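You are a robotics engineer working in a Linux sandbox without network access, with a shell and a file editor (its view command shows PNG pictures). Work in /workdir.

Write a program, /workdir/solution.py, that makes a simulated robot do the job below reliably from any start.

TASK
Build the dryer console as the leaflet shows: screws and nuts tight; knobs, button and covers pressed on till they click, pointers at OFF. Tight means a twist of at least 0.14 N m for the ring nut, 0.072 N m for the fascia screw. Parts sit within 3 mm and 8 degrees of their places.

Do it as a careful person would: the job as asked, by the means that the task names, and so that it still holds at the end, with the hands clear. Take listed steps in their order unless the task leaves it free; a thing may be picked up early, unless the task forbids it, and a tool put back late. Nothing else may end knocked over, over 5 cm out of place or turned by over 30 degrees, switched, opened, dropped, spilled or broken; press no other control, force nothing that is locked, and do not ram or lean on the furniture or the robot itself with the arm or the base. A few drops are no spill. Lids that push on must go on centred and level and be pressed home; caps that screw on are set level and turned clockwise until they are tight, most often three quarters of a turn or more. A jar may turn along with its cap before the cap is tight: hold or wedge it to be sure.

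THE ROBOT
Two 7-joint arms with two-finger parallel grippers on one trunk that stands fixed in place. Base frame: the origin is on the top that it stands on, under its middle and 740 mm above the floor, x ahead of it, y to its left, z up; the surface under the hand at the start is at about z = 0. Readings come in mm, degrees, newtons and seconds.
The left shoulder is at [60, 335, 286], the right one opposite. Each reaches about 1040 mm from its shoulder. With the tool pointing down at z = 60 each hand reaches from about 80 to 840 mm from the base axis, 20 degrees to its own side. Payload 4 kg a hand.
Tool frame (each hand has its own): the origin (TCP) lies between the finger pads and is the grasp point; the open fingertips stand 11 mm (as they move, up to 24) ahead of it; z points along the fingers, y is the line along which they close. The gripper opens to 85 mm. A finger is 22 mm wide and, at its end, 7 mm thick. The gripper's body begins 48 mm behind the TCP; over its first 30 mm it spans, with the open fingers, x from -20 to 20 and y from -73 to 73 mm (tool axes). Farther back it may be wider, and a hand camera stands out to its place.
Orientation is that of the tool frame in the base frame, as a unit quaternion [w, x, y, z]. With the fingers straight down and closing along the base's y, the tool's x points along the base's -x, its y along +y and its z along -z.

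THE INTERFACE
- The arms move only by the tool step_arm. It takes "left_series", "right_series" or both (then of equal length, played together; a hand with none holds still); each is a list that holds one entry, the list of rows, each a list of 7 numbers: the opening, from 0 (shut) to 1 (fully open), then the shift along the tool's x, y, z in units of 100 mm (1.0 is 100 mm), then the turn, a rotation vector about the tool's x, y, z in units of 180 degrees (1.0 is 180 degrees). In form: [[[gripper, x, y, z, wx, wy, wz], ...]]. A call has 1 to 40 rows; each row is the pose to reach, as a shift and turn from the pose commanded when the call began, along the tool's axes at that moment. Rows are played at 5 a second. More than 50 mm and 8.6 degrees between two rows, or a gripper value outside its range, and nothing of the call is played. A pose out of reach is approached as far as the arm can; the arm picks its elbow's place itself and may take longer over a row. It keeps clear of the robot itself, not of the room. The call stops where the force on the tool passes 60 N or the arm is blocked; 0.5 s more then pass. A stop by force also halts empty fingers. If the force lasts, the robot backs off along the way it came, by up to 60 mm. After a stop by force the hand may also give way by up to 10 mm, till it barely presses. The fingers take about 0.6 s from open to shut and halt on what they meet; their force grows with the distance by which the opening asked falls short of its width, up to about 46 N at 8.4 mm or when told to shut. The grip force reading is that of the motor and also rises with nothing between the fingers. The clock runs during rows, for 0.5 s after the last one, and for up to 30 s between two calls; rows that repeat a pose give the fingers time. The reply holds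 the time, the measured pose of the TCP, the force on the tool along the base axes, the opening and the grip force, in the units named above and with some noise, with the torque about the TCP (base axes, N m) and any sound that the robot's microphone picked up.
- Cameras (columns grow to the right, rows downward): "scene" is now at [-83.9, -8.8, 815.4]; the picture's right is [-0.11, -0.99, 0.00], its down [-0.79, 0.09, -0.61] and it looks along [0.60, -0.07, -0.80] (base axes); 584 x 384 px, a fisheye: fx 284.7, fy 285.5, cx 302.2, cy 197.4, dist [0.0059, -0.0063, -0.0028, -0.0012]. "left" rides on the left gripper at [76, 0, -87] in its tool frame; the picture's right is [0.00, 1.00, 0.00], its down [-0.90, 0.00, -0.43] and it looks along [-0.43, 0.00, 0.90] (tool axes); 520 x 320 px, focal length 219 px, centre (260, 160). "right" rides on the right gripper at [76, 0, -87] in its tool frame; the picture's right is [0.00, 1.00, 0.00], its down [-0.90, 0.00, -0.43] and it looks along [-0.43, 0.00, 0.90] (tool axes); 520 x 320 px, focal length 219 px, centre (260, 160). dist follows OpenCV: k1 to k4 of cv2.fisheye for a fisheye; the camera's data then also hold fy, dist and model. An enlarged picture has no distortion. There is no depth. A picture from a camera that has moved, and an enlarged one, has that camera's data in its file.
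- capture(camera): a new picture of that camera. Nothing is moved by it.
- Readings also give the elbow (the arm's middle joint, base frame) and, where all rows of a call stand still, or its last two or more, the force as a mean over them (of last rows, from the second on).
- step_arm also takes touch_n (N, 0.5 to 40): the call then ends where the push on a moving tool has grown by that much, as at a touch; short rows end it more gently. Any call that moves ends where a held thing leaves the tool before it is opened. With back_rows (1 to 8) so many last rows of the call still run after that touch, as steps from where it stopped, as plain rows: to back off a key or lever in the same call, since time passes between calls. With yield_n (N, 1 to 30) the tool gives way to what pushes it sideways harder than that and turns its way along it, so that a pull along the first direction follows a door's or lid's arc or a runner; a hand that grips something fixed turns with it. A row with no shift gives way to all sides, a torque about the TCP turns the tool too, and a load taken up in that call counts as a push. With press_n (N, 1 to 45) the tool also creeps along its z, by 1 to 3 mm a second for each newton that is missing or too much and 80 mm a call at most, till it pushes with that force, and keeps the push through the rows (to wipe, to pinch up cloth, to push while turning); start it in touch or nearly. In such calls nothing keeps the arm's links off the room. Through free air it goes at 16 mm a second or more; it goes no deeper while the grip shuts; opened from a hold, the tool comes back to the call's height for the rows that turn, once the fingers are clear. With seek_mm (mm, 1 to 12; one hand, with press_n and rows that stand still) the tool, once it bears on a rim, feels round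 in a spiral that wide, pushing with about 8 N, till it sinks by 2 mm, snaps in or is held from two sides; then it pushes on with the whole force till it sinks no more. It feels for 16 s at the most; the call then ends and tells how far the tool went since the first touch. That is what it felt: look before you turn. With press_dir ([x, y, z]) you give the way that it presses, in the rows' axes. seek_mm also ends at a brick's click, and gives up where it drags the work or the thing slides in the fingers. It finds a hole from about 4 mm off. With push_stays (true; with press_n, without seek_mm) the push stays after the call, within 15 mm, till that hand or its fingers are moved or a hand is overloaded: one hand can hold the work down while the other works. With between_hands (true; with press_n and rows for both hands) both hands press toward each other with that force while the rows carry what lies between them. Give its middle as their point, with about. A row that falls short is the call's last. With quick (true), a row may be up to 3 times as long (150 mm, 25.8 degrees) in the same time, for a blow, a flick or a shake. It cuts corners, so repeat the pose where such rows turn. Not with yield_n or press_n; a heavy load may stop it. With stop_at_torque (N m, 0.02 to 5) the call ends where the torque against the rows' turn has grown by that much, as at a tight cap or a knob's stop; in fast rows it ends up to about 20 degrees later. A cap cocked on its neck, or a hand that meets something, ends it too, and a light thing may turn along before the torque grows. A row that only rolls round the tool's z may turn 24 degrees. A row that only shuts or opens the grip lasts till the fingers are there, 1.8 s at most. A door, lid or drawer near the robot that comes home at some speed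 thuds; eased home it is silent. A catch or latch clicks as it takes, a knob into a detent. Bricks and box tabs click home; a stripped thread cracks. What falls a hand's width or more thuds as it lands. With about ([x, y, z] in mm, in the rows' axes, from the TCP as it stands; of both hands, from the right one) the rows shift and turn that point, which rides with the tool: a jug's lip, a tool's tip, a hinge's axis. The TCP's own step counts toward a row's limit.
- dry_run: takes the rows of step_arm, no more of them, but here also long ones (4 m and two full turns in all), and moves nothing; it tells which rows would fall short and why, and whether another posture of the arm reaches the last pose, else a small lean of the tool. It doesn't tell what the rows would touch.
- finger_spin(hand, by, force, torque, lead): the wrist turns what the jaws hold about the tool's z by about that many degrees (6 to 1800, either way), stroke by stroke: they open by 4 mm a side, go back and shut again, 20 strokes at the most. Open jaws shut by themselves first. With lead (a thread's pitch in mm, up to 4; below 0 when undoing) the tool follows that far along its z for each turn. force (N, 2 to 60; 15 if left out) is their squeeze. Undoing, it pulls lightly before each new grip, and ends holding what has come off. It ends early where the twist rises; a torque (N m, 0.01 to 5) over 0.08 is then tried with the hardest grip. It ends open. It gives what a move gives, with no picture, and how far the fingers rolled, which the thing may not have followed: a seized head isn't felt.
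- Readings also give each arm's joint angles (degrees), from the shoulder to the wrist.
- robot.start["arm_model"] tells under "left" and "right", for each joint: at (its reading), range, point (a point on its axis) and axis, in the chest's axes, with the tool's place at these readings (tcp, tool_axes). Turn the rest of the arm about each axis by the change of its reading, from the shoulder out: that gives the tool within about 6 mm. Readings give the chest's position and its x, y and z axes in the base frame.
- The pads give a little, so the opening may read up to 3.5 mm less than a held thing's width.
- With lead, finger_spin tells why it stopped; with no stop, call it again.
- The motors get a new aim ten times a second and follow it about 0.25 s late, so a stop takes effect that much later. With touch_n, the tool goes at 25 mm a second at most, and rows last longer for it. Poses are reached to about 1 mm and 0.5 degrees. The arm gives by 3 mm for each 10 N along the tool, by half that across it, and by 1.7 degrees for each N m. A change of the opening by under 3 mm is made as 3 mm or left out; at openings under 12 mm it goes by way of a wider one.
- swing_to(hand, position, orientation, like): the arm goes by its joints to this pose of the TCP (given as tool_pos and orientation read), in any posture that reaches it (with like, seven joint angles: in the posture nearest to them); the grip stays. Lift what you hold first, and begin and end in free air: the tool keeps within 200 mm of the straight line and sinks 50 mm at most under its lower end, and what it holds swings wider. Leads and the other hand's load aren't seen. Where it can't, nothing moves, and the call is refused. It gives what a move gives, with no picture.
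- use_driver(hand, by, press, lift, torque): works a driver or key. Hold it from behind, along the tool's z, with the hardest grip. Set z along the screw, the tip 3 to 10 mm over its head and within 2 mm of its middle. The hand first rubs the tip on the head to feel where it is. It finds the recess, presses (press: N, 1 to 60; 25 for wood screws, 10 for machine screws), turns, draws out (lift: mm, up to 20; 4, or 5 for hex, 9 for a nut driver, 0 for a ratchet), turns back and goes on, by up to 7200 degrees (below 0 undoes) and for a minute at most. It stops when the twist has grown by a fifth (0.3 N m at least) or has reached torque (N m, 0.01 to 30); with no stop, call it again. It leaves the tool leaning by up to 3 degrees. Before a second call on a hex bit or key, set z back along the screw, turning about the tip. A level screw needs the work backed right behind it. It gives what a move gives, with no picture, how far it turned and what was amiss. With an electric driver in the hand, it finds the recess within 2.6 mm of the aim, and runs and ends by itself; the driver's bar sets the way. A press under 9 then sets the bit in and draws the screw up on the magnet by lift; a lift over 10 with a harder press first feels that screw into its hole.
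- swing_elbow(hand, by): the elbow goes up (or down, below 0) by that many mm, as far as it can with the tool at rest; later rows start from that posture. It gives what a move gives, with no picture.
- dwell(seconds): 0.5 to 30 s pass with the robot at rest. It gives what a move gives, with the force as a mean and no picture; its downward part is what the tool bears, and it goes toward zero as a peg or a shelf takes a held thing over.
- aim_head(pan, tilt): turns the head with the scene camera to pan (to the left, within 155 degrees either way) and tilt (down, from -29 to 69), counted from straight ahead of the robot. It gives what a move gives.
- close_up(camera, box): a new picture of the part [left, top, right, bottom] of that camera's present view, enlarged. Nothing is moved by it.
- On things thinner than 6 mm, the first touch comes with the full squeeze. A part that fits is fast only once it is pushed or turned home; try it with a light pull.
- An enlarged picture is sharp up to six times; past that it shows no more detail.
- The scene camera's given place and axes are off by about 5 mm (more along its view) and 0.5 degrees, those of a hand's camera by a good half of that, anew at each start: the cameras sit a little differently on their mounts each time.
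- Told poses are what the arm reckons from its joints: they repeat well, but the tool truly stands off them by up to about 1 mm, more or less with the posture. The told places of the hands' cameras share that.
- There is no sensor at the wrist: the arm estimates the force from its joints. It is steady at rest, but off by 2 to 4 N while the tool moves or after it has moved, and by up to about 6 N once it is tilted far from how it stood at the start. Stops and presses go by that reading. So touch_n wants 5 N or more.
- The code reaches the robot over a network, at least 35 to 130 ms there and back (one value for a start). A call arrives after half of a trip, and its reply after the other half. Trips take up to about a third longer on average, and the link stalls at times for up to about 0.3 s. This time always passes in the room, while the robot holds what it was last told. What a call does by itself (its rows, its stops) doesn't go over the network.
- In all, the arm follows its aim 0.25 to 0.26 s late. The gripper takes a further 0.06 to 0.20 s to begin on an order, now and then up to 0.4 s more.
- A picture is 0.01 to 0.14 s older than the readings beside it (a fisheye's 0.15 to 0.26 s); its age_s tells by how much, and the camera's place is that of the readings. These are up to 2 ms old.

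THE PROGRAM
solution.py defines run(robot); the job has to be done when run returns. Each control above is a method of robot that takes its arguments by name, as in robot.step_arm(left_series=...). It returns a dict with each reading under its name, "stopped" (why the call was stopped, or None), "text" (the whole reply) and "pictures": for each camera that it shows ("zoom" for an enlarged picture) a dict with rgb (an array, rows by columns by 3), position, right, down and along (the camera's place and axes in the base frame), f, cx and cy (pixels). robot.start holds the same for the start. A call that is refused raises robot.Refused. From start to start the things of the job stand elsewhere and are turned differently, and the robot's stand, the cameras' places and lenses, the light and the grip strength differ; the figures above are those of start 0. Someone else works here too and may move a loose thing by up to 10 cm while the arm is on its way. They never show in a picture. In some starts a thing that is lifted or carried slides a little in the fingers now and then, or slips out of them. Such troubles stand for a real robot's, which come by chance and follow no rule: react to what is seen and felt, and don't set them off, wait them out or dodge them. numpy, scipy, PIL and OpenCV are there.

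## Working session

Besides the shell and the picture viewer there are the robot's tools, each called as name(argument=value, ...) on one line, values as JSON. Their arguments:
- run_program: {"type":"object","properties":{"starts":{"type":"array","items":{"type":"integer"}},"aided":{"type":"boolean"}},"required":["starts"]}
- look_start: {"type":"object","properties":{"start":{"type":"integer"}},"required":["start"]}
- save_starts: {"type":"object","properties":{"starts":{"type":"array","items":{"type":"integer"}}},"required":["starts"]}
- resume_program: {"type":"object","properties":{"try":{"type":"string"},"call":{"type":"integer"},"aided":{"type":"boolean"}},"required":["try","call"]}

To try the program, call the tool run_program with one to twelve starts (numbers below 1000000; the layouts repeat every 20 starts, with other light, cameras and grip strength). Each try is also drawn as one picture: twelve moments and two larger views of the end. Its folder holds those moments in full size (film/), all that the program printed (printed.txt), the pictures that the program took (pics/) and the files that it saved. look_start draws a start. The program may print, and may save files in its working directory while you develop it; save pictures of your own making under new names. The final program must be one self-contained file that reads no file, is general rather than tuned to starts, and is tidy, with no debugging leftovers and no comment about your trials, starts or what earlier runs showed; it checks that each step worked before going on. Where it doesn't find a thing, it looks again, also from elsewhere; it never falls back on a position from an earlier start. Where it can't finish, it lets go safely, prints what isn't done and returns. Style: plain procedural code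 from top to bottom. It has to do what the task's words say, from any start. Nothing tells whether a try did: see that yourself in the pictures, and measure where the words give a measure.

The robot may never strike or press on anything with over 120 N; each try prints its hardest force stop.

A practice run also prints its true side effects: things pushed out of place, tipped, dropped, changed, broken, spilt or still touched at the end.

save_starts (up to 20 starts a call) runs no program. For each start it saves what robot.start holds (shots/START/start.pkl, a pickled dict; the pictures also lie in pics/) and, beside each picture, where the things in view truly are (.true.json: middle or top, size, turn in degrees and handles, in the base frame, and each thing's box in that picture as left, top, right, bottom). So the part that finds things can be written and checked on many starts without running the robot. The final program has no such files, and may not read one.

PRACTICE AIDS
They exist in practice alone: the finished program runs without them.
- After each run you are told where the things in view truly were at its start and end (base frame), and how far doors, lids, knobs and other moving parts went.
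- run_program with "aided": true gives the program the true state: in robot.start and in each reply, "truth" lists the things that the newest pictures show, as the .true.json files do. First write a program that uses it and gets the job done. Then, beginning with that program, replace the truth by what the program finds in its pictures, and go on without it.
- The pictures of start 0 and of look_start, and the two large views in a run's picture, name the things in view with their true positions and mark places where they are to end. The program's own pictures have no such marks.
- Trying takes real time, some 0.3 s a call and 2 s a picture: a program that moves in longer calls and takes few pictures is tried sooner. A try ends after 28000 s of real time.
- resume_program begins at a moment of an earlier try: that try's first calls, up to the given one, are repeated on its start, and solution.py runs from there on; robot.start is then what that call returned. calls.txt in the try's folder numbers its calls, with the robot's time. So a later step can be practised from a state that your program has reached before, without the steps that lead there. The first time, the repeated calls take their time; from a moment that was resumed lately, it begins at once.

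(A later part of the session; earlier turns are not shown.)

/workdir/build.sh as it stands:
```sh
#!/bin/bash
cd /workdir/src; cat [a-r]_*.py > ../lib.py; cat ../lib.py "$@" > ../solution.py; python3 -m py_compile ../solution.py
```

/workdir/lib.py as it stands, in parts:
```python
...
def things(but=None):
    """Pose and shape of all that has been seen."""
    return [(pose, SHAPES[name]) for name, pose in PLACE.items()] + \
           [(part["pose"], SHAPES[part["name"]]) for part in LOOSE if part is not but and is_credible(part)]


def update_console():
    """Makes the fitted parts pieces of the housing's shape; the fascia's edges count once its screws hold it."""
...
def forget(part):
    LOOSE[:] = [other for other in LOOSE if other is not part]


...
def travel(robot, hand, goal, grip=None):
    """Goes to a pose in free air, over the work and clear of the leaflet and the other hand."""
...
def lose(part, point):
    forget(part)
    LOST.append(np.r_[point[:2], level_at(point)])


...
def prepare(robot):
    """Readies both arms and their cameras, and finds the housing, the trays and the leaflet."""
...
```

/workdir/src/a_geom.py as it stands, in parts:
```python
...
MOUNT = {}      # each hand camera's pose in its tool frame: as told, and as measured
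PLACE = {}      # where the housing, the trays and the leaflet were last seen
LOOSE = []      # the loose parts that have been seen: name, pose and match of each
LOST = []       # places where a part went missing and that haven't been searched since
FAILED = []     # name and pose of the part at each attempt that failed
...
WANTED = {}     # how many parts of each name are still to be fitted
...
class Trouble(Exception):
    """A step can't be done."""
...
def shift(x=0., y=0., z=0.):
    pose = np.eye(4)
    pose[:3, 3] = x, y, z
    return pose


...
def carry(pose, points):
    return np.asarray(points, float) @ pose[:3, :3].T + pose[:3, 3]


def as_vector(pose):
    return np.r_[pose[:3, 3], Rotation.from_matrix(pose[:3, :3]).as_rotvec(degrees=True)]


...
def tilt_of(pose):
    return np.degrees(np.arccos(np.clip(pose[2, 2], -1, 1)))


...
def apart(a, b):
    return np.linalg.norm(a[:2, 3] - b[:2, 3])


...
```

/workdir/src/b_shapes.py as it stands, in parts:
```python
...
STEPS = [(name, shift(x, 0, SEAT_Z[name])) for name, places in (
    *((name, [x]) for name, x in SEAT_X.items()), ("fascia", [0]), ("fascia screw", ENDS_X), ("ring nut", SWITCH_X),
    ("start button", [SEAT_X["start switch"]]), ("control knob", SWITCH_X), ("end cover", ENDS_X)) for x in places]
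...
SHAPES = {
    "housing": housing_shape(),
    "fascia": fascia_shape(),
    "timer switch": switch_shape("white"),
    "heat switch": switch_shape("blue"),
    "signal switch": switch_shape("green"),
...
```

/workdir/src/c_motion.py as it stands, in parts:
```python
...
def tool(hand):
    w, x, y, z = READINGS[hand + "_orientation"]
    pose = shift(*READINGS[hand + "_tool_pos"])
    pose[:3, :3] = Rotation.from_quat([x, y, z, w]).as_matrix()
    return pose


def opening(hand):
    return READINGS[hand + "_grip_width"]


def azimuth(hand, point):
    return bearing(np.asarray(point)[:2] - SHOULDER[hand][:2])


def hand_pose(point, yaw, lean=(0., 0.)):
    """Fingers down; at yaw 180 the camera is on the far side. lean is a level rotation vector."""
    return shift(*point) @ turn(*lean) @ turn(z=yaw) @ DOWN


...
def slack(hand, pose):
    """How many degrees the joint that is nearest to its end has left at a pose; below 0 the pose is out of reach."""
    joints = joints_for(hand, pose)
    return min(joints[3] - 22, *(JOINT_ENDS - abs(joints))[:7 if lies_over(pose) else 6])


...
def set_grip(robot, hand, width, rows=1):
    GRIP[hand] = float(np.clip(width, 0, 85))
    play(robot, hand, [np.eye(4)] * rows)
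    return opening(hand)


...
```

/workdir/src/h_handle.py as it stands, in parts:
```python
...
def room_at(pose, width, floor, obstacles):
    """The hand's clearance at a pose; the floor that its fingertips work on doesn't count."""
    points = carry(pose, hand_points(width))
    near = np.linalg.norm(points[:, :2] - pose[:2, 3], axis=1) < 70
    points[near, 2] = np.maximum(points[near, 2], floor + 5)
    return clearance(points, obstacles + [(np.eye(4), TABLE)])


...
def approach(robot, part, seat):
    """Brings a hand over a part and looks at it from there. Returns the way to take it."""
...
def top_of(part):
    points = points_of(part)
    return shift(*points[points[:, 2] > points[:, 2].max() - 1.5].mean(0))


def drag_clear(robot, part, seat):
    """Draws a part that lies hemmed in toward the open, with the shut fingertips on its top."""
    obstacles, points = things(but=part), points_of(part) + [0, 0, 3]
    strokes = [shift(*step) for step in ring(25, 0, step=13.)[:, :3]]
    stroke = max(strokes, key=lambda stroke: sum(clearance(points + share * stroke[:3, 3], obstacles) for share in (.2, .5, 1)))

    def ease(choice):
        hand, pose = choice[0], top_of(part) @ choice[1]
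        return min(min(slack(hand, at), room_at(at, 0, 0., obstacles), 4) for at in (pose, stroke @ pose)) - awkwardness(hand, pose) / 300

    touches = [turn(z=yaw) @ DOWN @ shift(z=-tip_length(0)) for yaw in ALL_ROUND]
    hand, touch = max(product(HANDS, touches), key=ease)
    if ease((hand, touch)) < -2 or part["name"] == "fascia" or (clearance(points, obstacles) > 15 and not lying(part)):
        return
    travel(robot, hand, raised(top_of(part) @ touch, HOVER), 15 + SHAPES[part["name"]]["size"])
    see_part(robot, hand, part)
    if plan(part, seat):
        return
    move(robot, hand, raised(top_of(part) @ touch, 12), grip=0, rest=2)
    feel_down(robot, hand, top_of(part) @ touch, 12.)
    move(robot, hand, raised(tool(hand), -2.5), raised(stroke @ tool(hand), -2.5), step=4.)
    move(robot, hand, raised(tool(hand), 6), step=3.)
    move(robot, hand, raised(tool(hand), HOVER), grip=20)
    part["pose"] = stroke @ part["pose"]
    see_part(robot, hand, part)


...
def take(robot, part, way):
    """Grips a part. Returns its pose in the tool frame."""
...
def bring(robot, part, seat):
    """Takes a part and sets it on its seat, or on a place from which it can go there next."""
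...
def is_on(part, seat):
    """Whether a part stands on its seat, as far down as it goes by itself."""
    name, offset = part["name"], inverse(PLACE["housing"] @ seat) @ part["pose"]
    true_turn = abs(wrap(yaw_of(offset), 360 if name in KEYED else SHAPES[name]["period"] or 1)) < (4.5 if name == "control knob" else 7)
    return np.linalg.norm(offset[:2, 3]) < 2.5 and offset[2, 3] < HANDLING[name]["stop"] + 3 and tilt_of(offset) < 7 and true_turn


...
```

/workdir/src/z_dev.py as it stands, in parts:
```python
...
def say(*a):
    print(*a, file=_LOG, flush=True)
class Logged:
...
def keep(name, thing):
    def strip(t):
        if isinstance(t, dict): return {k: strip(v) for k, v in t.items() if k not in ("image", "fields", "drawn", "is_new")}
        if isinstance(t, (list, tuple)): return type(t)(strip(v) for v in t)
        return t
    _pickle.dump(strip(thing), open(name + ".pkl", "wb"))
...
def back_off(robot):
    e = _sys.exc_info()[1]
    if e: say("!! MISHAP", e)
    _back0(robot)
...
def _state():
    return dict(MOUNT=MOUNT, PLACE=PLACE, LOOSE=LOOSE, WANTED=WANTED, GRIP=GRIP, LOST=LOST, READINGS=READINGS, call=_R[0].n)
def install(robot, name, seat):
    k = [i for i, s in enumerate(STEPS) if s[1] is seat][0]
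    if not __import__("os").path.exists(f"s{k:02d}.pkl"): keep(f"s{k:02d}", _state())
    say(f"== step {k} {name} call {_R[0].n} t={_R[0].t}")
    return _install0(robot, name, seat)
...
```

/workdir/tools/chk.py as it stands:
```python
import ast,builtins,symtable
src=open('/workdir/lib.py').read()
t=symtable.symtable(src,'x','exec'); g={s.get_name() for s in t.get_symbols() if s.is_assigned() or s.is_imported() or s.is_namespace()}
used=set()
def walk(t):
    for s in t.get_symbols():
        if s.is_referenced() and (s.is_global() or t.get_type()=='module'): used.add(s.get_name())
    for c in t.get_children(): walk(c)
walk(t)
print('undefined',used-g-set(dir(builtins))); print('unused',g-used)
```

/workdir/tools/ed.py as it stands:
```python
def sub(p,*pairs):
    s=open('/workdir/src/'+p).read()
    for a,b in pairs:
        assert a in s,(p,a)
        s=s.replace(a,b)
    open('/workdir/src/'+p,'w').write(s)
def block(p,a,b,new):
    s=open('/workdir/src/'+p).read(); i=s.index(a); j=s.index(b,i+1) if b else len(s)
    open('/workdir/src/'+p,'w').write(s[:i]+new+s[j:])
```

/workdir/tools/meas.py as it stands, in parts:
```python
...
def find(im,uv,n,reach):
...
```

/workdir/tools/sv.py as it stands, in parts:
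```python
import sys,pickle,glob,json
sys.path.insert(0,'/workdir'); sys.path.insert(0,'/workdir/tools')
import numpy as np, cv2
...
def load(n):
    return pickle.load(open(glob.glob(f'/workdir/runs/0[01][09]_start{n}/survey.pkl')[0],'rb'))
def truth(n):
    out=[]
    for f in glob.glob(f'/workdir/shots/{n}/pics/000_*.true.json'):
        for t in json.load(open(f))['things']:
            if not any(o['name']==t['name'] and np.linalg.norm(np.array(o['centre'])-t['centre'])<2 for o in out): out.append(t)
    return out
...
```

```bash
cd /workdir && for d in runs/0{0,1,2}*_* runs/033_start32 runs/034_start37 runs/036_start37; do find $d -type f ! -name 'printed.txt' ! -name 's00.pkl' -delete; done; find . -type f | wc -l; cp src/* old/src042/; tail -42 runs/035_start1/solution.py; head -c 600 runs/035_start1/log.txt; grep -c . runs/035_start1/log.txt; tail -2 runs/035_start1/log.txt | cut -c1-80; grep -n "== step 0\|== step 7" -B1 runs/033_start33/log.txt | cut -c1-60;  grep "^5[0-9] \|^20[0-9] " runs/033_start33/log.txt | cut -c1-40 | sed -n '1p;$p'
```

```text
1677
_ft0 = fit_tumbled
def fit_tumbled(view, name, point, levels):
    global fit
    f, fit = fit, _fit0
    try: pose, q = _ft0(view, name, point, levels)
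    finally: fit = f
    _tag(view); sh = SHAPES[name]
    say("   tumbled", view["tag"], name, point.round(0), f"q={q:.2f}", middle_of(name, pose).round(0), f"tilt {tilt_of(pose):.0f} col {colour_share(view, sh | dict(dabs=sh['dabs'] * [.8, .8, .7]), pose):.2f}")
    for p in visible_edges(view, sh, pose)[1]:
        cv2.circle(view["drawn"], tuple(int(x) for x in ((p - .5) * 16).round()), 12, (255, 0, 0), -1, cv2.LINE_AA, 4)
    cv2.putText(view["drawn"], f"{name} {q:.2f}", (70, 22), 0, .7, (255, 255, 0), 2)
    cv2.imwrite(view["tag"] + ".jpg", view["drawn"][..., ::-1]); view.update(point=point, levels=levels, name=name, result=(pose, q)); keep(view["tag"], view)
    return pose, q
def drop(robot, hand, goal, rng, lo=.15, hi=1.):
    path = path_through(hand, [tool(hand), at_least(tool(hand), 115), at_least(goal, 115), goal])[:40]
    path = [t for t in path if abs(t[3] - path[0][3]) < 140]
    k = int(rng.uniform(lo, hi) * len(path))
    back = inverse(tool(hand)); path = (path + path[-1:] * 2)[:k + 3]
    try: play(robot, hand, [back @ hand_pose(t[:3], t[3], t[4:]) for t in path], [0.] * k + [min(85., opening(hand) + 4)] * 3)
    except Mishap: pass
    say("DROPPED at", tool(hand)[:3, 3].round(), k)
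def run(robot):
    robot = Logged(robot); prepare(robot)
    rng = np.random.default_rng(int(PLACE["housing"][0, 3] * 10)); out = []
    for name, seat in STEPS[:6] + STEPS[9:10] + STEPS[12:] + STEPS[6:7]:
        parts = [p for p in LOOSE if p["name"] == name and p["match"] > .55 and "done" not in p]
        if not parts: continue
        part = parts[0]
        try:
            way = approach(robot, part, seat, 0); hand = way["hand"]; held = take(robot, part, way)
            drop(robot, hand, raised(PLACE["housing"] @ way["target"] @ inverse(held), way["mouth"] + 24), rng, .2, 1. if name in SEAT_X or name == "fascia" else .55)
            point = tool(hand)[:3, 3]; forget(part); back_off(robot)
            h, x, y = viewpoint_for(point); view = overview(robot, h, x, y)
            truth = robot.capture(camera=h).get("truth")
            shape = SHAPES[name]; others = [(p, o) for p, o in things() if o is not SHAPES["housing"]]
            closes = []
            for b in blobs(view | dict(covers=view["covers"] + others), shape, 6) if name != "fascia" else []:
                closes.append((b, snap(robot, h, b, 150 / max(shape["size"], 30))))
            out.append(dict(name=name, point=point, view=view, truth=truth, closes=closes, PLACE=dict(PLACE), LOOSE=[dict(p) for p in LOOSE]))
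            keep("drops", out)
        except (Mishap, robot.Refused) as e:
            LOST.clear(); back_off(robot)
1 t=3.0 rt=4 swing<prepare swing_to l   [417.9, 121.1, 266.5] F [0.2, -0.5, -0.7] w 85.3 0.1 j [28, 15, -3, 96, 1, 66, 90] 
2 t=6.0 rt=9 swing<prepare swing_to l   [458.7, 225.4, 273.4] F [0.7, -1.6, -0.2] w 85.3 0.0 j [13, 12, -3, 99, 1, 63, 44] 
3 t=9.1 rt=14 swing<prepare swing_to l   [499.8, 330.2, 280.2] F [-0.2, -0.4, 0.0] w 85.3 0.1 j [1, 13, 2, 98, 0, 59, 0] 
5 t=10.9 rt=17 finger_sight<calibrate step_arm l 2  [500.0, 330.1, 280.0] F [-0.6, -1.1, -0.4] w 29.9 0.0 j [1, 13, 2, 98, 0, 59, 0] 
7 t=14.2 rt=23 swing<prepare swing_to r   [473.5, -365.9, 328.6] F [-0.7, -0.1, 0.1] w 85.3 0.0 193
295 t=324.4 rt=699 back_off<back_off step_arm r 1  [501.9, -161.0, 115.6] F [-0.
296 t=328.5 rt=704 travel<overview step_arm r 15  [462.9, -160.2, 309.1] F [-0.9
31-   SURVEY p05 {'leaflet': [383.0, -136.0, 84.0], 'housing
32:== step 0 timer switch call 51 t=63.4
--
206-   fit v037 fascia q=0.76 [ 530.  -249.1   33.3    0.2  
207:== step 7 fascia screw call 163 t=209.0
52 t=74.0 rt=159 travel<approach step_ar
209 t=363.9 rt=963 take<bring step_arm l
```

```bash
cd /workdir && cat > /tmp/e2.py <<'EOF'
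import sys; sys.path.insert(0,'/workdir/tools')
from ed import *
sub('h_handle.py',('points[:, 2].max() - 1.5].mean(0))','points[:, 2].max() - SHAPES[part["name"]]["size"] / 8].mean(0))'),
(' or part["name"] == "fascia" or (clearance',' or (clearance'),
('HOVER), 15 + SHAPES[part["name"]]["size"])','HOVER), min(15 + SHAPES[part["name"]]["size"], 70))'))
EOF
python3 /tmp/e2.py; cat > src/t_b.py <<'EOF'
_survey1, _until = survey, [0]
def survey(robot, hand, x, y, **k):
    if _until[0] and _time.time() > _until[0]: raise Trouble("DEV TIMEOUT")
    _survey1(robot, hand, x, y, **k)
    if _until[0] and k.get("missing"):
        say("   TRUTH", [(t["centre"], t["yaw"], t.get("tilt")) for t in robot.capture(camera=hand).get("truth") or [] if t["name"] == k["missing"]])
def toss(robot, part, seat, rng, spots, lean):
    way = approach(robot, part, seat); hand = way["hand"]; take(robot, part, way)
    for _ in range(300):
        point = spots()
        pose = hand_pose(point, 180 + azimuth(hand, point) + rng.uniform(-60, 60), lean * np.array([np.cos(a := rng.uniform(0, 7)), np.sin(a)]))
        if part["name"] == "fascia": pose = shift(*point - tool(hand)[:3, 3]) @ tool(hand)
        if slack(hand, pose) > 3 and room_at(pose, 40, 0., things(but=part)) > 6: break
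    travel(robot, hand, pose)
    set_grip(robot, hand, opening(hand) + 14, 3); say("DROPPED at", tool(hand)[:3, 3].round())
    lose(part, tool(hand)[:3, 3]); back_off(robot)
def recover(robot, name, seat, done):
    FAILED.clear(); _until[0] = _time.time() + 520; t = robot.t; notes = []
    say("== recover", name)
    try:
        for _ in range(10):
            part = None
            try:
                part = find(robot, name, seat)
                if not done(part): bring(robot, part, seat)
                if done(part) and any(part is p for p in LOOSE):
                    print(name[-6:], "ok", round(robot.t - t), *notes); return part
            except (Mishap, robot.Refused) as e:
                FAILED.extend([(name, part["pose"])] if part else []); back_off(robot); notes.append(str(e)[-14:] + ";")
    except Trouble as e: notes.append(str(e))
    print(name[-6:], "FAILED", *notes); say("== FAILED"); LOST.clear(); back_off(robot)
def run(robot):
    robot = Logged(robot); prepare(robot); keep("s00", _state())
    rng = np.random.default_rng(int(abs(MOUNT["left"]["true"][:3, 3]).sum() * 1000))
    late = lambda s: _time.time() - robot.t0 > s
    def fascia_drop(part):
        toss(robot, part, STEPS[6][1], rng, lambda: carry(PLACE["housing"], [rng.uniform(-10, 10), rng.uniform(-80, -45), 85]), 0)
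        return recover(robot, "fascia", STEPS[6][1], lambda p: is_on(p, STEPS[6][1]))
    try:
        if PLACE["housing"][1, 3] > -165:
            for k in rng.permutation([13, 16, 14, 17, 15]):
                name, seat = STEPS[k]
                if late(1000): break
                part = max((p for p in LOOSE if p["name"] == name), key=promise); here = part["pose"][:3, 3]
                try: toss(robot, part, seat, rng, lambda: here + rng.uniform(.1, .8) * ((PLACE["housing"] @ seat)[:3, 3] + [75, 0, 0] - here) * [1, .3, 0] + [0, 0, 120], 28)
                except Mishap as e: print("toss:", e); LOST.clear(); back_off(robot); continue
                rest = [p["pose"] for p in LOOSE if p["name"] == name]
                global remember
                r0 = remember; remember = lambda n, pose, q: None if n == name and any(apart(pose, o) < 25 for o in rest) else r0(n, pose, q)
                kept = [p for p in LOOSE if p["name"] == name]; WANTED[name] = 1
                for i, p in enumerate(kept):
                    forget(p)
                    if p["match"] > .6: PLACE[f"x{i}"] = p["pose"]; SHAPES[f"x{i}"] = SHAPES[name]
                part = recover(robot, name, seat, lambda p: tilt_of(p["pose"]) < 8)
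                remember = r0; LOOSE.extend(kept); update_console()
                for i in range(9): PLACE.pop(f"x{i}", 0)
            fascia_drop(find(robot, "fascia", STEPS[6][1]))
        else:
            install(robot, *STEPS[6]); name, seat = STEPS[8]
            part = recover(robot, name, seat, lambda p: is_on(p, seat))
            while not late(1250):
                if part:
                    spare = [p for p in LOOSE if p["name"] == name and p is not part]
                    for p in spare: forget(p)
                    try: toss(robot, part, seat, rng, lambda: carry(PLACE["knob tray"], [rng.uniform(-150, 100), rng.uniform(-20, 260), 62]), 0)
                    except Mishap as e: print("toss:", e); back_off(robot)
                    global promise
                    p0 = promise; promise = lambda p: p0(p) - .3 * any(apart(p["pose"], o["pose"]) < 15 for o in spare)
                    part = recover(robot, name, seat, lambda p: is_on(p, seat)); promise = p0
                else:
                    part = recover(robot, name, seat, lambda p: is_on(p, seat))
    except Exception: say(_tb.format_exc()); print(_tb.format_exc()[-300:])
    back_off(robot)
EOF
./build.sh z_dev.py t_b.py && python3 tools/chk.py; python3 - <<'EOF'
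import sys; sys.path.insert(0,'/workdir/tools')
from sv import *
s=pickle.load(open('/workdir/runs/033_start33/s00.pkl','rb'))
P=s['PLACE']; print(as_vector(P['knob tray']).round(), carry(P['knob tray'],[[-150,-20,0],[100,260,0]]).round())
for n in range(20):
    print(n,[t['centre'][1] for t in truth(n) if t['name']=='console housing'],end=' ')
EOF
```

```text
[546.  98.   0.   0.   0.  92.] [[571. -51.   0.]
 [283. 189.   0.]]
0 [-134.0] 1 [-161.0] 2 [-232.0] 3 [-302.0] 4 [-258.0] 5 [-212.0] 6 [-254.0] 7 [-126.0] 8 [-133.0] 9 [-285.0] 10 [-112.0] 11 [-152.0] 12 [-218.0] 13 [-250.0] 14 [-261.0] 15 [-169.0] 16 [-144.0] 17 [-171.0] 18 [-158.0] 19 [-119.0]   File "../solution.py", line 2122
    global promise
    ^^^^^^^^^^^^^^
SyntaxError: name 'promise' is used prior to global declaration
```

```bash
cd /workdir && sed -i '/^ *global promise$/d; /^ *global remember$/d; s/^def run(robot):$/def run(robot):\n    global promise, remember/' src/t_b.py && ./build.sh z_dev.py t_b.py && python3 tools/chk.py
```

```text
undefined set()
unused {'ANYHOW', 'BY_ITS_SHANK', 'run'}
```

run_program(starts=[19,1,0,7,10,2,3,4,5,9,12,15], aided=true)

```text
start 19: the program ran to its end; ended at 512 s after 238 calls; force stops 0; side effects: none; picture: runs/043_start19/film.png
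truly, at the start (base frame, mm): console housing middle [473.0, -119.0, 17.0], turned 98.0 degrees; timer switch middle [656.0, -501.0, 32.0], turned 93.0 degrees; heat switch middle [584.0, -505.0, 32.0], turned 93.0 degrees; signal switch middle [728.0, -498.0, 32.0], turned 93.0 degrees; buzzer middle [727.0, -413.0, 17.0], turned 93.0 degrees; time display middle [652.0, -416.0, 21.0], turned 93.0 degrees; start switch middle [583.0, -420.0, 26.0], turned 93.0 degrees; console fascia middle [618.0, -75.0, 19.0], turned 96.0 degrees; ring nut middle [636.0, 270.0, 8.0], turned 93.0 degrees; control knob middle [639.0, 213.0, 17.0], turned 93.0 degrees; ring nut middle [570.0, 266.0, 8.0], turned 93.0 degrees; control knob middle [573.0, 209.0, 17.0], turned 93.0 degrees; ring nut middle [504.0, 262.0, 8.0], turned 93.0 degrees; control knob middle [507.0, 205.0, 17.0], turned 93.0 degrees; start button middle [444.0, 204.0, 11.0], turned 93.0 degrees; fascia screw middle [444.0, 245.0, 8.0], turned 150.0 degrees
truly, at the end (base frame, mm): console housing middle [473.0, -119.0, 17.0], turned 98.0 degrees; timer switch middle [656.0, -501.0, 32.0], turned 93.0 degrees; heat switch middle [584.0, -505.0, 32.0], turned 93.0 degrees; signal switch middle [728.0, -498.0, 32.0], turned 93.0 degrees; time display middle [652.0, -416.0, 21.0], turned 93.0 degrees; console fascia middle [549.0, -96.0, 5.0], turned 97.0 degrees; control knob middle [387.0, 299.0, 17.0], turned -58.0 degrees; ring nut middle [570.0, 266.0, 8.0], turned 93.0 degrees; control knob middle [573.0, 209.0, 17.0], turned 93.0 degrees; ring nut middle [504.0, 262.0, 8.0], turned 93.0 degrees; control knob middle [507.0, 205.0, 17.0], turned 93.0 degrees; start button middle [444.0, 204.0, 11.0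], turned 93.0 degrees; fascia screw middle [444.0, 246.0, 7.0], turned 105.0 degrees; end cover middle [498.0, -506.0, 15.0], turned 93.0 degrees; fascia screw middle [402.0, 208.0, 7.0], turned -177.0 degrees; end cover middle [536.0, -419.0, 29.0], turned 94.0 degrees
l knob ok 42
 cover ok 70 t where it was;
l knob ok 7
toss: the fingers came down on something
toss: it isn't where it was
fascia FAILED  on it is free; t where it was; t where it was; t where it was; t where it was; t where it was; DEV TIMEOUT

start 1: the program ran to its end; ended at 551 s after 278 calls; force stops 0; side effects: none; picture: runs/043_start1/film.png
truly, at the start (base frame, mm): console housing middle [502.0, -161.0, 17.0], turned 89.0 degrees; timer switch middle [593.0, -564.0, 32.0], turned 90.0 degrees; heat switch middle [521.0, -564.0, 32.0], turned 90.0 degrees; signal switch middle [665.0, -564.0, 32.0], turned 90.0 degrees; buzzer middle [668.0, -479.0, 17.0], turned 90.0 degrees; time display middle [593.0, -479.0, 21.0], turned 90.0 degrees; start switch middle [524.0, -479.0, 26.0], turned 90.0 degrees; console fascia middle [640.0, -166.0, 19.0], turned 80.0 degrees; ring nut middle [685.0, 224.0, 8.0], turned 91.0 degrees; control knob middle [686.0, 167.0, 17.0], turned 91.0 degrees; control knob middle [620.0, 166.0, 17.0], turned 91.0 degrees; ring nut middle [553.0, 222.0, 8.0], turned 91.0 degrees; control knob middle [554.0, 165.0, 17.0], turned 91.0 degrees; start button middle [445.0, 158.0, 11.0], turned -141.0 degrees; fascia screw middle [322.0, 61.0, 4.0], turned -164.0 degrees; end cover middle [435.0, -561.0, 15.0], turned 90.0 degrees
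truly, at the end (base frame, mm): console housing middle [502.0, -161.0, 17.0], turned 89.0 degrees; timer switch middle [593.0, -564.0, 32.0], turned 90.0 degrees; heat switch middle [521.0, -564.0, 32.0], turned 90.0 degrees; signal switch middle [665.0, -564.0, 32.0], turned 90.0 degrees; time display middle [593.0, -479.0, 21.0], turned 90.0 degrees; start switch middle [524.0, -479.0, 26.0], turned 90.0 degrees; console fascia middle [502.0, -161.0, 36.0], turned 89.0 degrees; ring nut middle [685.0, 224.0, 8.0], turned 91.0 degrees; control knob middle [686.0, 167.0, 17.0], turned 91.0 degrees; ring nut middle [619.0, 223.0, 8.0], turned 91.0 degrees; control knob middle [436.0, -481.0, 17.0], turned 42.0 degrees; ring nut middle [553.0, 222.0, 8.0], turned 91.0 degrees; control knob middle [554.0, 165.0, 17.0], turned 91.0 degrees; start button middle [445.0, 158.0, 11.0], turned -141.0 degrees; fascia screw middle [322.0, 61.0, 4.0], turned -164.0 degrees; end cover middle [435.0, -561.0, 15.0], turned 90.0 degrees
l knob FAILED  on it is free; ng round there; ng round there; DEV TIMEOUT
fascia ok 43

start 0: the program ran to its end; ended at 584 s after 290 calls; force stops 0; side effects: none; picture: runs/043_start0/film.png
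truly, at the start (base frame, mm): console housing middle [508.0, -134.0, 17.0], turned 99.0 degrees; timer switch middle [632.0, -508.0, 32.0], turned 96.0 degrees; heat switch middle [560.0, -515.0, 32.0], turned 96.0 degrees; signal switch middle [704.0, -500.0, 32.0], turned 96.0 degrees; buzzer middle [697.0, -415.0, 17.0], turned 96.0 degrees; time display middle [623.0, -423.0, 21.0], turned 96.0 degrees; start switch middle [554.0, -431.0, 26.0], turned 96.0 degrees; console fascia middle [673.0, -126.0, 19.0], turned 93.0 degrees; ring nut middle [628.0, 233.0, 8.0], turned 95.0 degrees; control knob middle [632.0, 177.0, 17.0], turned 95.0 degrees; ring nut middle [562.0, 228.0, 8.0], turned 95.0 degrees; control knob middle [566.0, 171.0, 17.0], turned 95.0 degrees; ring nut middle [496.0, 223.0, 8.0], turned 95.0 degrees; control knob middle [501.0, 166.0, 17.0], turned 95.0 degrees; start button middle [412.0, 203.0, 11.0], turned 38.0 degrees; fascia screw middle [304.0, 197.0, 4.0], turned -21.0 degrees
truly, at the end (base frame, mm): console housing middle [505.0, -134.0, 17.0], turned 99.0 degrees; timer switch middle [632.0, -508.0, 32.0], turned 96.0 degrees; heat switch middle [560.0, -515.0, 32.0], turned 96.0 degrees; signal switch middle [704.0, -500.0, 32.0], turned 96.0 degrees; time display middle [623.0, -423.0, 21.0], turned 96.0 degrees; start switch middle [554.0, -431.0, 26.0], turned 96.0 degrees; console fascia middle [582.0, -122.0, 3.0], turned 99.0 degrees; control knob middle [650.0, 236.0, 21.0], turned -170.0 degrees; ring nut middle [562.0, 228.0, 8.0], turned 95.0 degrees; control knob middle [566.0, 171.0, 17.0], turned 95.0 degrees; ring nut middle [496.0, 223.0, 8.0], turned 95.0 degrees; control knob middle [501.0, 166.0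, 17.0], turned 95.0 degrees; start button middle [412.0, 203.0, 11.0], turned 38.0 degrees; end cover middle [475.0, -522.0, 15.0], turned 96.0 degrees; fascia screw middle [396.0, 148.0, 7.0], turned -119.0 degrees; end cover middle [447.0, -425.0, 19.0], turned 107.0 degrees
l knob FAILED DEV TIMEOUT
 cover ok 45 t where it was;
fascia FAILED  on it is free;  on it is free; t where it was;  on it is free; DEV TIMEOUT

start 7: the program ran to its end; ended at 558 s after 274 calls; force stops 0; side effects: dc knob0 on the floor; picture: runs/043_start7/film.png
truly, at the start (base frame, mm): console housing middle [466.0, -126.0, 17.0], turned 87.0 degrees; timer switch middle [596.0, -512.0, 32.0], turned 93.0 degrees; heat switch middle [524.0, -516.0, 32.0], turned 93.0 degrees; signal switch middle [668.0, -508.0, 32.0], turned 93.0 degrees; buzzer middle [666.0, -423.0, 17.0], turned 93.0 degrees; time display middle [591.0, -427.0, 21.0], turned 93.0 degrees; start switch middle [522.0, -431.0, 26.0], turned 93.0 degrees; console fascia middle [613.0, -123.0, 19.0], turned 96.0 degrees; ring nut middle [640.0, 249.0, 8.0], turned 89.0 degrees; control knob middle [639.0, 192.0, 17.0], turned 89.0 degrees; ring nut middle [574.0, 251.0, 8.0], turned 89.0 degrees; control knob middle [573.0, 194.0, 17.0], turned 89.0 degrees; ring nut middle [508.0, 252.0, 8.0], turned 89.0 degrees; control knob middle [507.0, 195.0, 17.0], turned 89.0 degrees; start button middle [434.0, 259.0, 11.0], turned 94.0 degrees; end cover middle [438.0, -518.0, 15.0], turned 93.0 degrees
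truly, at the end (base frame, mm): console housing middle [466.0, -126.0, 17.0], turned 87.0 degrees; timer switch middle [596.0, -512.0, 32.0], turned 93.0 degrees; heat switch middle [524.0, -516.0, 32.0], turned 93.0 degrees; signal switch middle [668.0, -508.0, 32.0], turned 93.0 degrees; time display middle [591.0, -427.0, 21.0], turned 93.0 degrees; start switch middle [522.0, -431.0, 26.0], turned 93.0 degrees; console fascia middle [467.0, -126.0, 36.0], turned 87.0 degrees; ring nut middle [574.0, 251.0, 8.0], turned 89.0 degrees; control knob middle [503.0, 125.0, 13.0], turned 80.0 degrees; ring nut middle [508.0, 252.0, 8.0], turned 89.0 degrees; control knob middle [507.0, 195.0, 17.0], turned 89.0 degrees; start button middle [434.0, 259.0, 11.0], turned 94.0 degrees; end cover middle [486.0, -455.0, 15.0], turned 64.0 degrees; end cover middle [384.0, -436.0, 13.0], turned 58.0 degrees; fascia rest middle [614.0, -123.0, 8.0], turned 95.0 degrees; dryer console leaflet middle [246.0, -168.0, 133.0], turned 93.0 degrees
 cover ok 3
l knob FAILED DEV TIMEOUT
toss: no grip on it is free
l knob FAILED  on it is free;  on it is free; DEV TIMEOUT
fascia ok 40

start 10: the program ran to its end; ended at 597 s after 196 calls; force stops 0; side effects: none; picture: runs/043_start10/film.png
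truly, at the start (base frame, mm): console housing middle [468.0, -112.0, 17.0], turned 97.0 degrees; timer switch middle [636.0, -495.0, 32.0], turned 95.0 degrees; heat switch middle [564.0, -502.0, 32.0], turned 95.0 degrees; signal switch middle [707.0, -488.0, 32.0], turned 95.0 degrees; buzzer middle [702.0, -403.0, 17.0], turned 95.0 degrees; time display middle [628.0, -410.0, 21.0], turned 95.0 degrees; start switch middle [559.0, -417.0, 26.0], turned 95.0 degrees; console fascia middle [663.0, -100.0, 19.0], turned 86.0 degrees; ring nut middle [636.0, 259.0, 8.0], turned 95.0 degrees; control knob middle [641.0, 202.0, 17.0], turned 95.0 degrees; ring nut middle [571.0, 253.0, 8.0], turned 95.0 degrees; control knob middle [575.0, 196.0, 17.0], turned 95.0 degrees; ring nut middle [505.0, 248.0, 8.0], turned 95.0 degrees; control knob middle [510.0, 191.0, 17.0], turned 95.0 degrees; start button middle [395.0, 227.0, 11.0], turned 106.0 degrees; end cover middle [478.0, -507.0, 15.0], turned 95.0 degrees
truly, at the end (base frame, mm): console housing middle [468.0, -112.0, 17.0], turned 97.0 degrees; timer switch middle [636.0, -495.0, 32.0], turned 95.0 degrees; heat switch middle [564.0, -502.0, 32.0], turned 95.0 degrees; signal switch middle [707.0, -488.0, 32.0], turned 95.0 degrees; buzzer middle [702.0, -403.0, 17.0], turned 95.0 degrees; time display middle [628.0, -410.0, 21.0], turned 95.0 degrees; start switch middle [559.0, -417.0, 26.0], turned 95.0 degrees; console fascia middle [468.0, -111.0, 36.0], turned 97.0 degrees; ring nut middle [636.0, 259.0, 8.0], turned 95.0 degrees; control knob middle [641.0, 202.0, 17.0], turned 95.0 degrees; ring nut middle [571.0, 253.0, 8.0], turned 95.0 degrees; control knob middle [477.0, -464.0, 17.0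], turned -137.0 degrees; ring nut middle [505.0, 248.0, 8.0], turned 95.0 degrees; control knob middle [510.0, 191.0, 17.0], turned 95.0 degrees; start button middle [395.0, 227.0, 11.0], turned 106.0 degrees; end cover middle [506.0, -434.0, 26.0], turned 33.0 degrees
 cover ok 3
l knob FAILED  on it is free; DEV TIMEOUT
fascia ok 41

start 2: the program ran to its end; ended at 541 s after 454 calls; force stops 0; side effects: dc screw1 is still touched; picture: runs/043_start2/film.png
truly, at the start (base frame, mm): console housing middle [460.0, -232.0, 17.0], turned 83.0 degrees; timer switch middle [586.0, -636.0, 32.0], turned 88.0 degrees; heat switch middle [514.0, -634.0, 32.0], turned 88.0 degrees; signal switch middle [658.0, -638.0, 32.0], turned 88.0 degrees; buzzer middle [664.0, -553.0, 17.0], turned 88.0 degrees; time display middle [589.0, -551.0, 21.0], turned 88.0 degrees; start switch middle [520.0, -549.0, 26.0], turned 88.0 degrees; console fascia middle [601.0, -232.0, 19.0], turned 88.0 degrees; ring nut middle [656.0, 127.0, 8.0], turned 92.0 degrees; control knob middle [658.0, 70.0, 17.0], turned 92.0 degrees; ring nut middle [590.0, 124.0, 8.0], turned 92.0 degrees; control knob middle [592.0, 67.0, 17.0], turned 92.0 degrees; ring nut middle [524.0, 122.0, 8.0], turned 92.0 degrees; control knob middle [526.0, 65.0, 17.0], turned 92.0 degrees; start button middle [442.0, 99.0, 11.0], turned -178.0 degrees; end cover middle [428.0, -628.0, 15.0], turned 88.0 degrees
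truly, at the end (base frame, mm): console housing middle [456.0, -242.0, 17.0], turned 83.0 degrees; timer switch middle [586.0, -636.0, 32.0], turned 88.0 degrees; signal switch middle [658.0, -638.0, 32.0], turned 88.0 degrees; time display middle [589.0, -551.0, 21.0], turned 88.0 degrees; start switch middle [520.0, -549.0, 26.0], turned 88.0 degrees; console fascia middle [461.0, -243.0, 36.0], turned 84.0 degrees; control knob middle [658.0, 70.0, 17.0], turned 92.0 degrees; ring nut middle [590.0, 124.0, 8.0], turned 92.0 degrees; control knob middle [592.0, 67.0, 17.0], turned 92.0 degrees; ring nut middle [524.0, 122.0, 8.0], turned 92.0 degrees; control knob middle [526.0, 65.0, 17.0], turned 92.0 degrees; start button middle [443.0, 99.0, 11.0], turned -178.0 degrees; fascia screw middle [391.0, -325.0, 4.0], turned 74.0 degrees; fascia screw middle [447.0, -318.0, 95.0], turned -146.0 degrees; end cover middle [431.0, -544.0, 15.0], turned 88.0 degrees; dryer console leaflet middle [236.0, -323.0, 133.0], turned 92.0 degrees
 screw ok 83 om the fingers;
 screw FAILED 't be lined up; 't be lined up; 't be lined up; DEV TIMEOUT
 screw FAILED t where it was; 't be lined up; 't be lined up; DEV TIMEOUT

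start 3: the program ran to its end; ended at 558 s after 391 calls; force stops 0; side effects: dc screw1 is still touched; picture: runs/043_start3/film.png
truly, at the start (base frame, mm): console housing middle [455.0, -302.0, 17.0], turned 88.0 degrees; timer switch middle [580.0, -703.0, 32.0], turned 89.0 degrees; heat switch middle [508.0, -702.0, 32.0], turned 89.0 degrees; signal switch middle [652.0, -704.0, 32.0], turned 89.0 degrees; buzzer middle [656.0, -619.0, 17.0], turned 89.0 degrees; time display middle [581.0, -618.0, 21.0], turned 89.0 degrees; start switch middle [512.0, -617.0, 26.0], turned 89.0 degrees; console fascia middle [589.0, -308.0, 19.0], turned 80.0 degrees; ring nut middle [682.0, 68.0, 8.0], turned 96.0 degrees; control knob middle [688.0, 12.0, 17.0], turned 96.0 degrees; ring nut middle [616.0, 61.0, 8.0], turned 96.0 degrees; control knob middle [622.0, 5.0, 17.0], turned 96.0 degrees; ring nut middle [551.0, 54.0, 8.0], turned 96.0 degrees; control knob middle [557.0, -2.0, 17.0], turned 96.0 degrees; start button middle [456.0, 45.0, 11.0], turned -177.0 degrees; fascia screw middle [424.0, 76.0, 8.0], turned -75.0 degrees
truly, at the end (base frame, mm): console housing middle [510.0, -221.0, 32.0], turned 77.0 degrees; console fascia middle [527.0, -226.0, 51.0], turned 82.0 degrees; control knob middle [688.0, 12.0, 17.0], turned 96.0 degrees; control knob middle [623.0, 5.0, 17.0], turned 96.0 degrees; ring nut middle [551.0, 54.0, 8.0], turned 96.0 degrees; control knob middle [557.0, -2.0, 17.0], turned 96.0 degrees; start button middle [456.0, 45.0, 11.0], turned -177.0 degrees; end cover middle [422.0, -698.0, 15.0], turned 89.0 degrees; fascia screw middle [771.0, -347.0, 93.0], turned 42.0 degrees; fascia rest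 middle [589.0, -308.0, 8.0], turned 80.0 degrees; teal towel middle [381.0, 276.0, 20.0], its own corners [[461.0, 290.0, 3.0], [353.0, 201.0, 4.0], [247.0, 305.0, 3.0], [449.0, 373.0, 5.0]], 31% lying open; console screwdriver middle [571.0, 118.0, 19.0], turned -174.0 degrees; switch tray middle [531.0, -658.0, 6.0], turned 89.0 degrees; knob tray middle [557.0, 58.0, 9.0], turned 96.0 degrees
 screw ok 42
 screw ok 141 t where it was;
toss: it slipped from the fingers
 screw ok 0
toss: it isn't where it was
 screw FAILED dn't get there; dn't get there; DEV TIMEOUT

start 4: the program ran to its end; ended at 495 s after 369 calls; force stops 0; side effects: dc screw0 is still touched; picture: runs/043_start4/film.png
truly, at the start (base frame, mm): console housing middle [470.0, -258.0, 17.0], turned 80.0 degrees; timer switch middle [590.0, -651.0, 32.0], turned 90.0 degrees; heat switch middle [518.0, -651.0, 32.0], turned 90.0 degrees; signal switch middle [662.0, -651.0, 32.0], turned 90.0 degrees; buzzer middle [664.0, -566.0, 17.0], turned 90.0 degrees; time display middle [589.0, -566.0, 21.0], turned 90.0 degrees; start switch middle [520.0, -566.0, 26.0], turned 90.0 degrees; console fascia middle [671.0, -253.0, 19.0], turned 98.0 degrees; ring nut middle [671.0, 91.0, 8.0], turned 88.0 degrees; control knob middle [669.0, 34.0, 17.0], turned 88.0 degrees; ring nut middle [605.0, 93.0, 8.0], turned 88.0 degrees; control knob middle [603.0, 36.0, 17.0], turned 88.0 degrees; ring nut middle [539.0, 96.0, 8.0], turned 88.0 degrees; control knob middle [537.0, 39.0, 17.0], turned 88.0 degrees; fascia screw middle [475.0, 95.0, 8.0], turned -60.0 degrees; end cover middle [432.0, -648.0, 15.0], turned 90.0 degrees
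truly, at the end (base frame, mm): console housing middle [471.0, -248.0, 17.0], turned 80.0 degrees; timer switch middle [590.0, -651.0, 32.0], turned 90.0 degrees; heat switch middle [518.0, -651.0, 32.0], turned 90.0 degrees; signal switch middle [662.0, -651.0, 32.0], turned 90.0 degrees; buzzer middle [664.0, -566.0, 17.0], turned 90.0 degrees; time display middle [589.0, -566.0, 21.0], turned 90.0 degrees; start switch middle [520.0, -566.0, 26.0], turned 90.0 degrees; console fascia middle [472.0, -249.0, 36.0], turned 80.0 degrees; control knob middle [669.0, 34.0, 17.0], turned 88.0 degrees; control knob middle [603.0, 36.0, 17.0], turned 88.0 degrees; ring nut middle [539.0, 96.0, 8.0], turned 88.0 degrees; control knob middle [537.0, 39.0, 17.0], turned 88.0 degrees; start button middle [472.0, 59.0, 11.0], turned -81.0 degrees; fascia screw middle [494.0, -110.0, 95.0], turned 168.0 degrees; end cover middle [432.0, -648.0, 15.0], turned 90.0 degrees; end cover middle [431.0, -564.0, 15.0], turned 90.0 degrees
 screw ok 41
 screw ok 147
 screw FAILED n on something; n on something; 't be lined up; DEV TIMEOUT

start 5: the program ran to its end; ended at 571 s after 463 calls; force stops 0; side effects: none; picture: runs/043_start5/film.png
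truly, at the start (base frame, mm): console housing middle [530.0, -212.0, 17.0], turned 85.0 degrees; timer switch middle [563.0, -616.0, 32.0], turned 88.0 degrees; heat switch middle [492.0, -614.0, 32.0], turned 88.0 degrees; signal switch middle [635.0, -618.0, 32.0], turned 88.0 degrees; buzzer middle [641.0, -533.0, 17.0], turned 88.0 degrees; time display middle [566.0, -531.0, 21.0], turned 88.0 degrees; start switch middle [497.0, -529.0, 26.0], turned 88.0 degrees; console fascia middle [652.0, -243.0, 19.0], turned 81.0 degrees; ring nut middle [704.0, 146.0, 8.0], turned 90.0 degrees; control knob middle [704.0, 89.0, 17.0], turned 90.0 degrees; ring nut middle [638.0, 146.0, 8.0], turned 90.0 degrees; control knob middle [638.0, 89.0, 17.0], turned 90.0 degrees; ring nut middle [572.0, 145.0, 8.0], turned 90.0 degrees; control knob middle [572.0, 88.0, 17.0], turned 90.0 degrees; start button middle [488.0, 153.0, 11.0], turned 59.0 degrees; fascia screw middle [477.0, 83.0, 8.0], turned 0.0 degrees
truly, at the end (base frame, mm): console housing middle [530.0, -211.0, 17.0], turned 86.0 degrees; timer switch middle [563.0, -616.0, 32.0], turned 88.0 degrees; heat switch middle [492.0, -614.0, 32.0], turned 88.0 degrees; signal switch middle [635.0, -618.0, 32.0], turned 88.0 degrees; buzzer middle [641.0, -533.0, 17.0], turned 88.0 degrees; time display middle [566.0, -531.0, 21.0], turned 88.0 degrees; start switch middle [497.0, -529.0, 26.0], turned 88.0 degrees; console fascia middle [530.0, -211.0, 36.0], turned 86.0 degrees; ring nut middle [704.0, 146.0, 8.0], turned 90.0 degrees; control knob middle [704.0, 89.0, 17.0], turned 90.0 degrees; ring nut middle [638.0, 146.0, 8.0], turned 90.0 degrees; control knob middle [638.0, 89.0, 17.0], turned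 90.0 degrees; ring nut middle [572.0, 145.0, 8.0], turned 90.0 degrees; control knob middle [572.0, 88.0, 17.0], turned 90.0 degrees; start button middle [488.0, 153.0, 11.0], turned 59.0 degrees; fascia screw middle [348.0, 119.0, 8.0], turned 145.0 degrees
 screw ok 39
 screw ok 89  on it is free;
 screw ok 75
 screw FAILED  on it is free;  on it is free;  on it is free; DEV TIMEOUT

start 9: the program ran to its end; ended at 492 s after 370 calls; force stops 0; side effects: none; picture: runs/043_start9/film.png
truly, at the start (base frame, mm): console housing middle [464.0, -285.0, 17.0], turned 93.0 degrees; timer switch middle [598.0, -673.0, 32.0], turned 92.0 degrees; heat switch middle [526.0, -675.0, 32.0], turned 92.0 degrees; signal switch middle [670.0, -671.0, 32.0], turned 92.0 degrees; buzzer middle [670.0, -586.0, 17.0], turned 92.0 degrees; time display middle [595.0, -588.0, 21.0], turned 92.0 degrees; start switch middle [526.0, -590.0, 26.0], turned 92.0 degrees; console fascia middle [631.0, -241.0, 19.0], turned 96.0 degrees; ring nut middle [650.0, 95.0, 8.0], turned 92.0 degrees; control knob middle [652.0, 38.0, 17.0], turned 92.0 degrees; ring nut middle [584.0, 93.0, 8.0], turned 92.0 degrees; control knob middle [586.0, 36.0, 17.0], turned 92.0 degrees; ring nut middle [518.0, 91.0, 8.0], turned 92.0 degrees; control knob middle [520.0, 34.0, 17.0], turned 92.0 degrees; start button middle [404.0, 17.0, 11.0], turned 97.0 degrees; fascia screw middle [259.0, -34.0, 4.0], turned -76.0 degrees
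truly, at the end (base frame, mm): console housing middle [464.0, -277.0, 17.0], turned 93.0 degrees; timer switch middle [598.0, -673.0, 32.0], turned 92.0 degrees; heat switch middle [526.0, -675.0, 32.0], turned 92.0 degrees; signal switch middle [670.0, -671.0, 32.0], turned 92.0 degrees; time display middle [595.0, -588.0, 21.0], turned 92.0 degrees; start switch middle [526.0, -590.0, 26.0], turned 92.0 degrees; console fascia middle [462.0, -277.0, 36.0], turned 93.0 degrees; ring nut middle [584.0, 93.0, 8.0], turned 92.0 degrees; control knob middle [586.0, 36.0, 17.0], turned 92.0 degrees; ring nut middle [518.0, 91.0, 8.0], turned 92.0 degrees; control knob middle [520.0, 34.0, 17.0], turned 92.0 degrees; start button middle [404.0, 17.0, 11.0], turned 97.0 degrees; fascia screw middle [453.0, -65.0, 39.0], turned 30.0 degrees; end cover middle [440.0, -674.0, 15.0], turned 92.0 degrees; end cover middle [437.0, -590.0, 15.0], turned 92.0 degrees; knob tray middle [525.0, 94.0, 9.0], turned 92.0 degrees
 screw ok 43
 screw ok 170 t where it was;
 screw ok 54

start 12: the program ran to its end; ended at 517 s after 413 calls; force stops 0; side effects: dc screw1 is still touched; picture: runs/043_start12/film.png
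truly, at the start (base frame, mm): console housing middle [536.0, -218.0, 17.0], turned 100.0 degrees; timer switch middle [653.0, -593.0, 32.0], turned 96.0 degrees; heat switch middle [581.0, -601.0, 32.0], turned 96.0 degrees; signal switch middle [724.0, -585.0, 32.0], turned 96.0 degrees; buzzer middle [718.0, -500.0, 17.0], turned 96.0 degrees; time display middle [643.0, -509.0, 21.0], turned 96.0 degrees; start switch middle [575.0, -517.0, 26.0], turned 96.0 degrees; console fascia middle [671.0, -200.0, 19.0], turned 98.0 degrees; ring nut middle [656.0, 154.0, 8.0], turned 99.0 degrees; control knob middle [665.0, 98.0, 17.0], turned 99.0 degrees; ring nut middle [591.0, 143.0, 8.0], turned 99.0 degrees; control knob middle [600.0, 87.0, 17.0], turned 99.0 degrees; ring nut middle [526.0, 133.0, 8.0], turned 99.0 degrees; control knob middle [535.0, 76.0, 17.0], turned 99.0 degrees; start button middle [435.0, 55.0, 11.0], turned 147.0 degrees; end cover middle [496.0, -608.0, 15.0], turned 96.0 degrees
truly, at the end (base frame, mm): console housing middle [536.0, -218.0, 17.0], turned 100.0 degrees; timer switch middle [653.0, -593.0, 32.0], turned 96.0 degrees; heat switch middle [581.0, -601.0, 32.0], turned 96.0 degrees; signal switch middle [724.0, -585.0, 32.0], turned 96.0 degrees; time display middle [643.0, -509.0, 21.0], turned 96.0 degrees; start switch middle [575.0, -517.0, 26.0], turned 96.0 degrees; console fascia middle [535.0, -219.0, 36.0], turned 100.0 degrees; ring nut middle [656.0, 154.0, 8.0], turned 99.0 degrees; control knob middle [665.0, 98.0, 17.0], turned 99.0 degrees; ring nut middle [591.0, 143.0, 8.0], turned 99.0 degrees; control knob middle [600.0, 87.0, 17.0], turned 99.0 degrees; ring nut middle [526.0, 133.0, 8.0],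 turned 99.0 degrees; control knob middle [535.0, 76.0, 17.0], turned 99.0 degrees; start button middle [435.0, 55.0, 11.0], turned 147.0 degrees; fascia screw middle [363.0, 163.0, 20.0], turned 91.0 degrees; end cover middle [496.0, -608.0, 15.0], turned 96.0 degrees
 screw ok 34
 screw FAILED 't be lined up; 't be lined up; t where it was; DEV TIMEOUT
 screw FAILED 't be lined up; 't be lined up; 't be lined up; DEV TIMEOUT

start 15: the program ran to its end; ended at 580 s after 496 calls; force stops 0; side effects: dc screw0 is still touched; picture: runs/043_start15/film.png
truly, at the start (base frame, mm): console housing middle [474.0, -169.0, 17.0], turned 87.0 degrees; timer switch middle [609.0, -561.0, 32.0], turned 91.0 degrees; heat switch middle [537.0, -562.0, 32.0], turned 91.0 degrees; signal switch middle [681.0, -559.0, 32.0], turned 91.0 degrees; buzzer middle [682.0, -474.0, 17.0], turned 91.0 degrees; time display middle [607.0, -476.0, 21.0], turned 91.0 degrees; start switch middle [538.0, -477.0, 26.0], turned 91.0 degrees; console fascia middle [609.0, -188.0, 19.0], turned 90.0 degrees; ring nut middle [667.0, 179.0, 8.0], turned 87.0 degrees; control knob middle [664.0, 122.0, 17.0], turned 87.0 degrees; ring nut middle [601.0, 182.0, 8.0], turned 87.0 degrees; control knob middle [598.0, 126.0, 17.0], turned 87.0 degrees; ring nut middle [535.0, 186.0, 8.0], turned 87.0 degrees; control knob middle [532.0, 129.0, 17.0], turned 87.0 degrees; start button middle [413.0, 218.0, 11.0], turned 121.0 degrees; fascia screw middle [474.0, 181.0, 8.0], turned -147.0 degrees
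truly, at the end (base frame, mm): console housing middle [474.0, -171.0, 17.0], turned 87.0 degrees; timer switch middle [609.0, -561.0, 32.0], turned 91.0 degrees; heat switch middle [537.0, -562.0, 32.0], turned 91.0 degrees; signal switch middle [681.0, -559.0, 32.0], turned 91.0 degrees; buzzer middle [682.0, -474.0, 17.0], turned 91.0 degrees; time display middle [607.0, -476.0, 21.0], turned 91.0 degrees; start switch middle [538.0, -477.0, 26.0], turned 91.0 degrees; console fascia middle [473.0, -171.0, 36.0], turned 87.0 degrees; control knob middle [661.0, 126.0, 17.0], turned 89.0 degrees; control knob middle [597.0, 127.0, 17.0], turned 88.0 degrees; ring nut middle [537.0, 177.0, 14.0], turned 95.0 degrees; control knob middle [558.0, 139.0, 21.0], turned 79.0 degrees; start button middle [397.0, 213.0, 11.0], turned 124.0 degrees; fascia screw middle [484.0, -41.0, 102.0], turned 166.0 degrees; end cover middle [451.0, -561.0, 15.0], turned 91.0 degrees; end cover middle [449.0, -477.0, 15.0], turned 91.0 degrees
 screw ok 64
 screw FAILED 't be lined up; DEV TIMEOUT
 screw FAILED 't be lined up; 't be lined up; 't be lined up; DEV TIMEOUT
```

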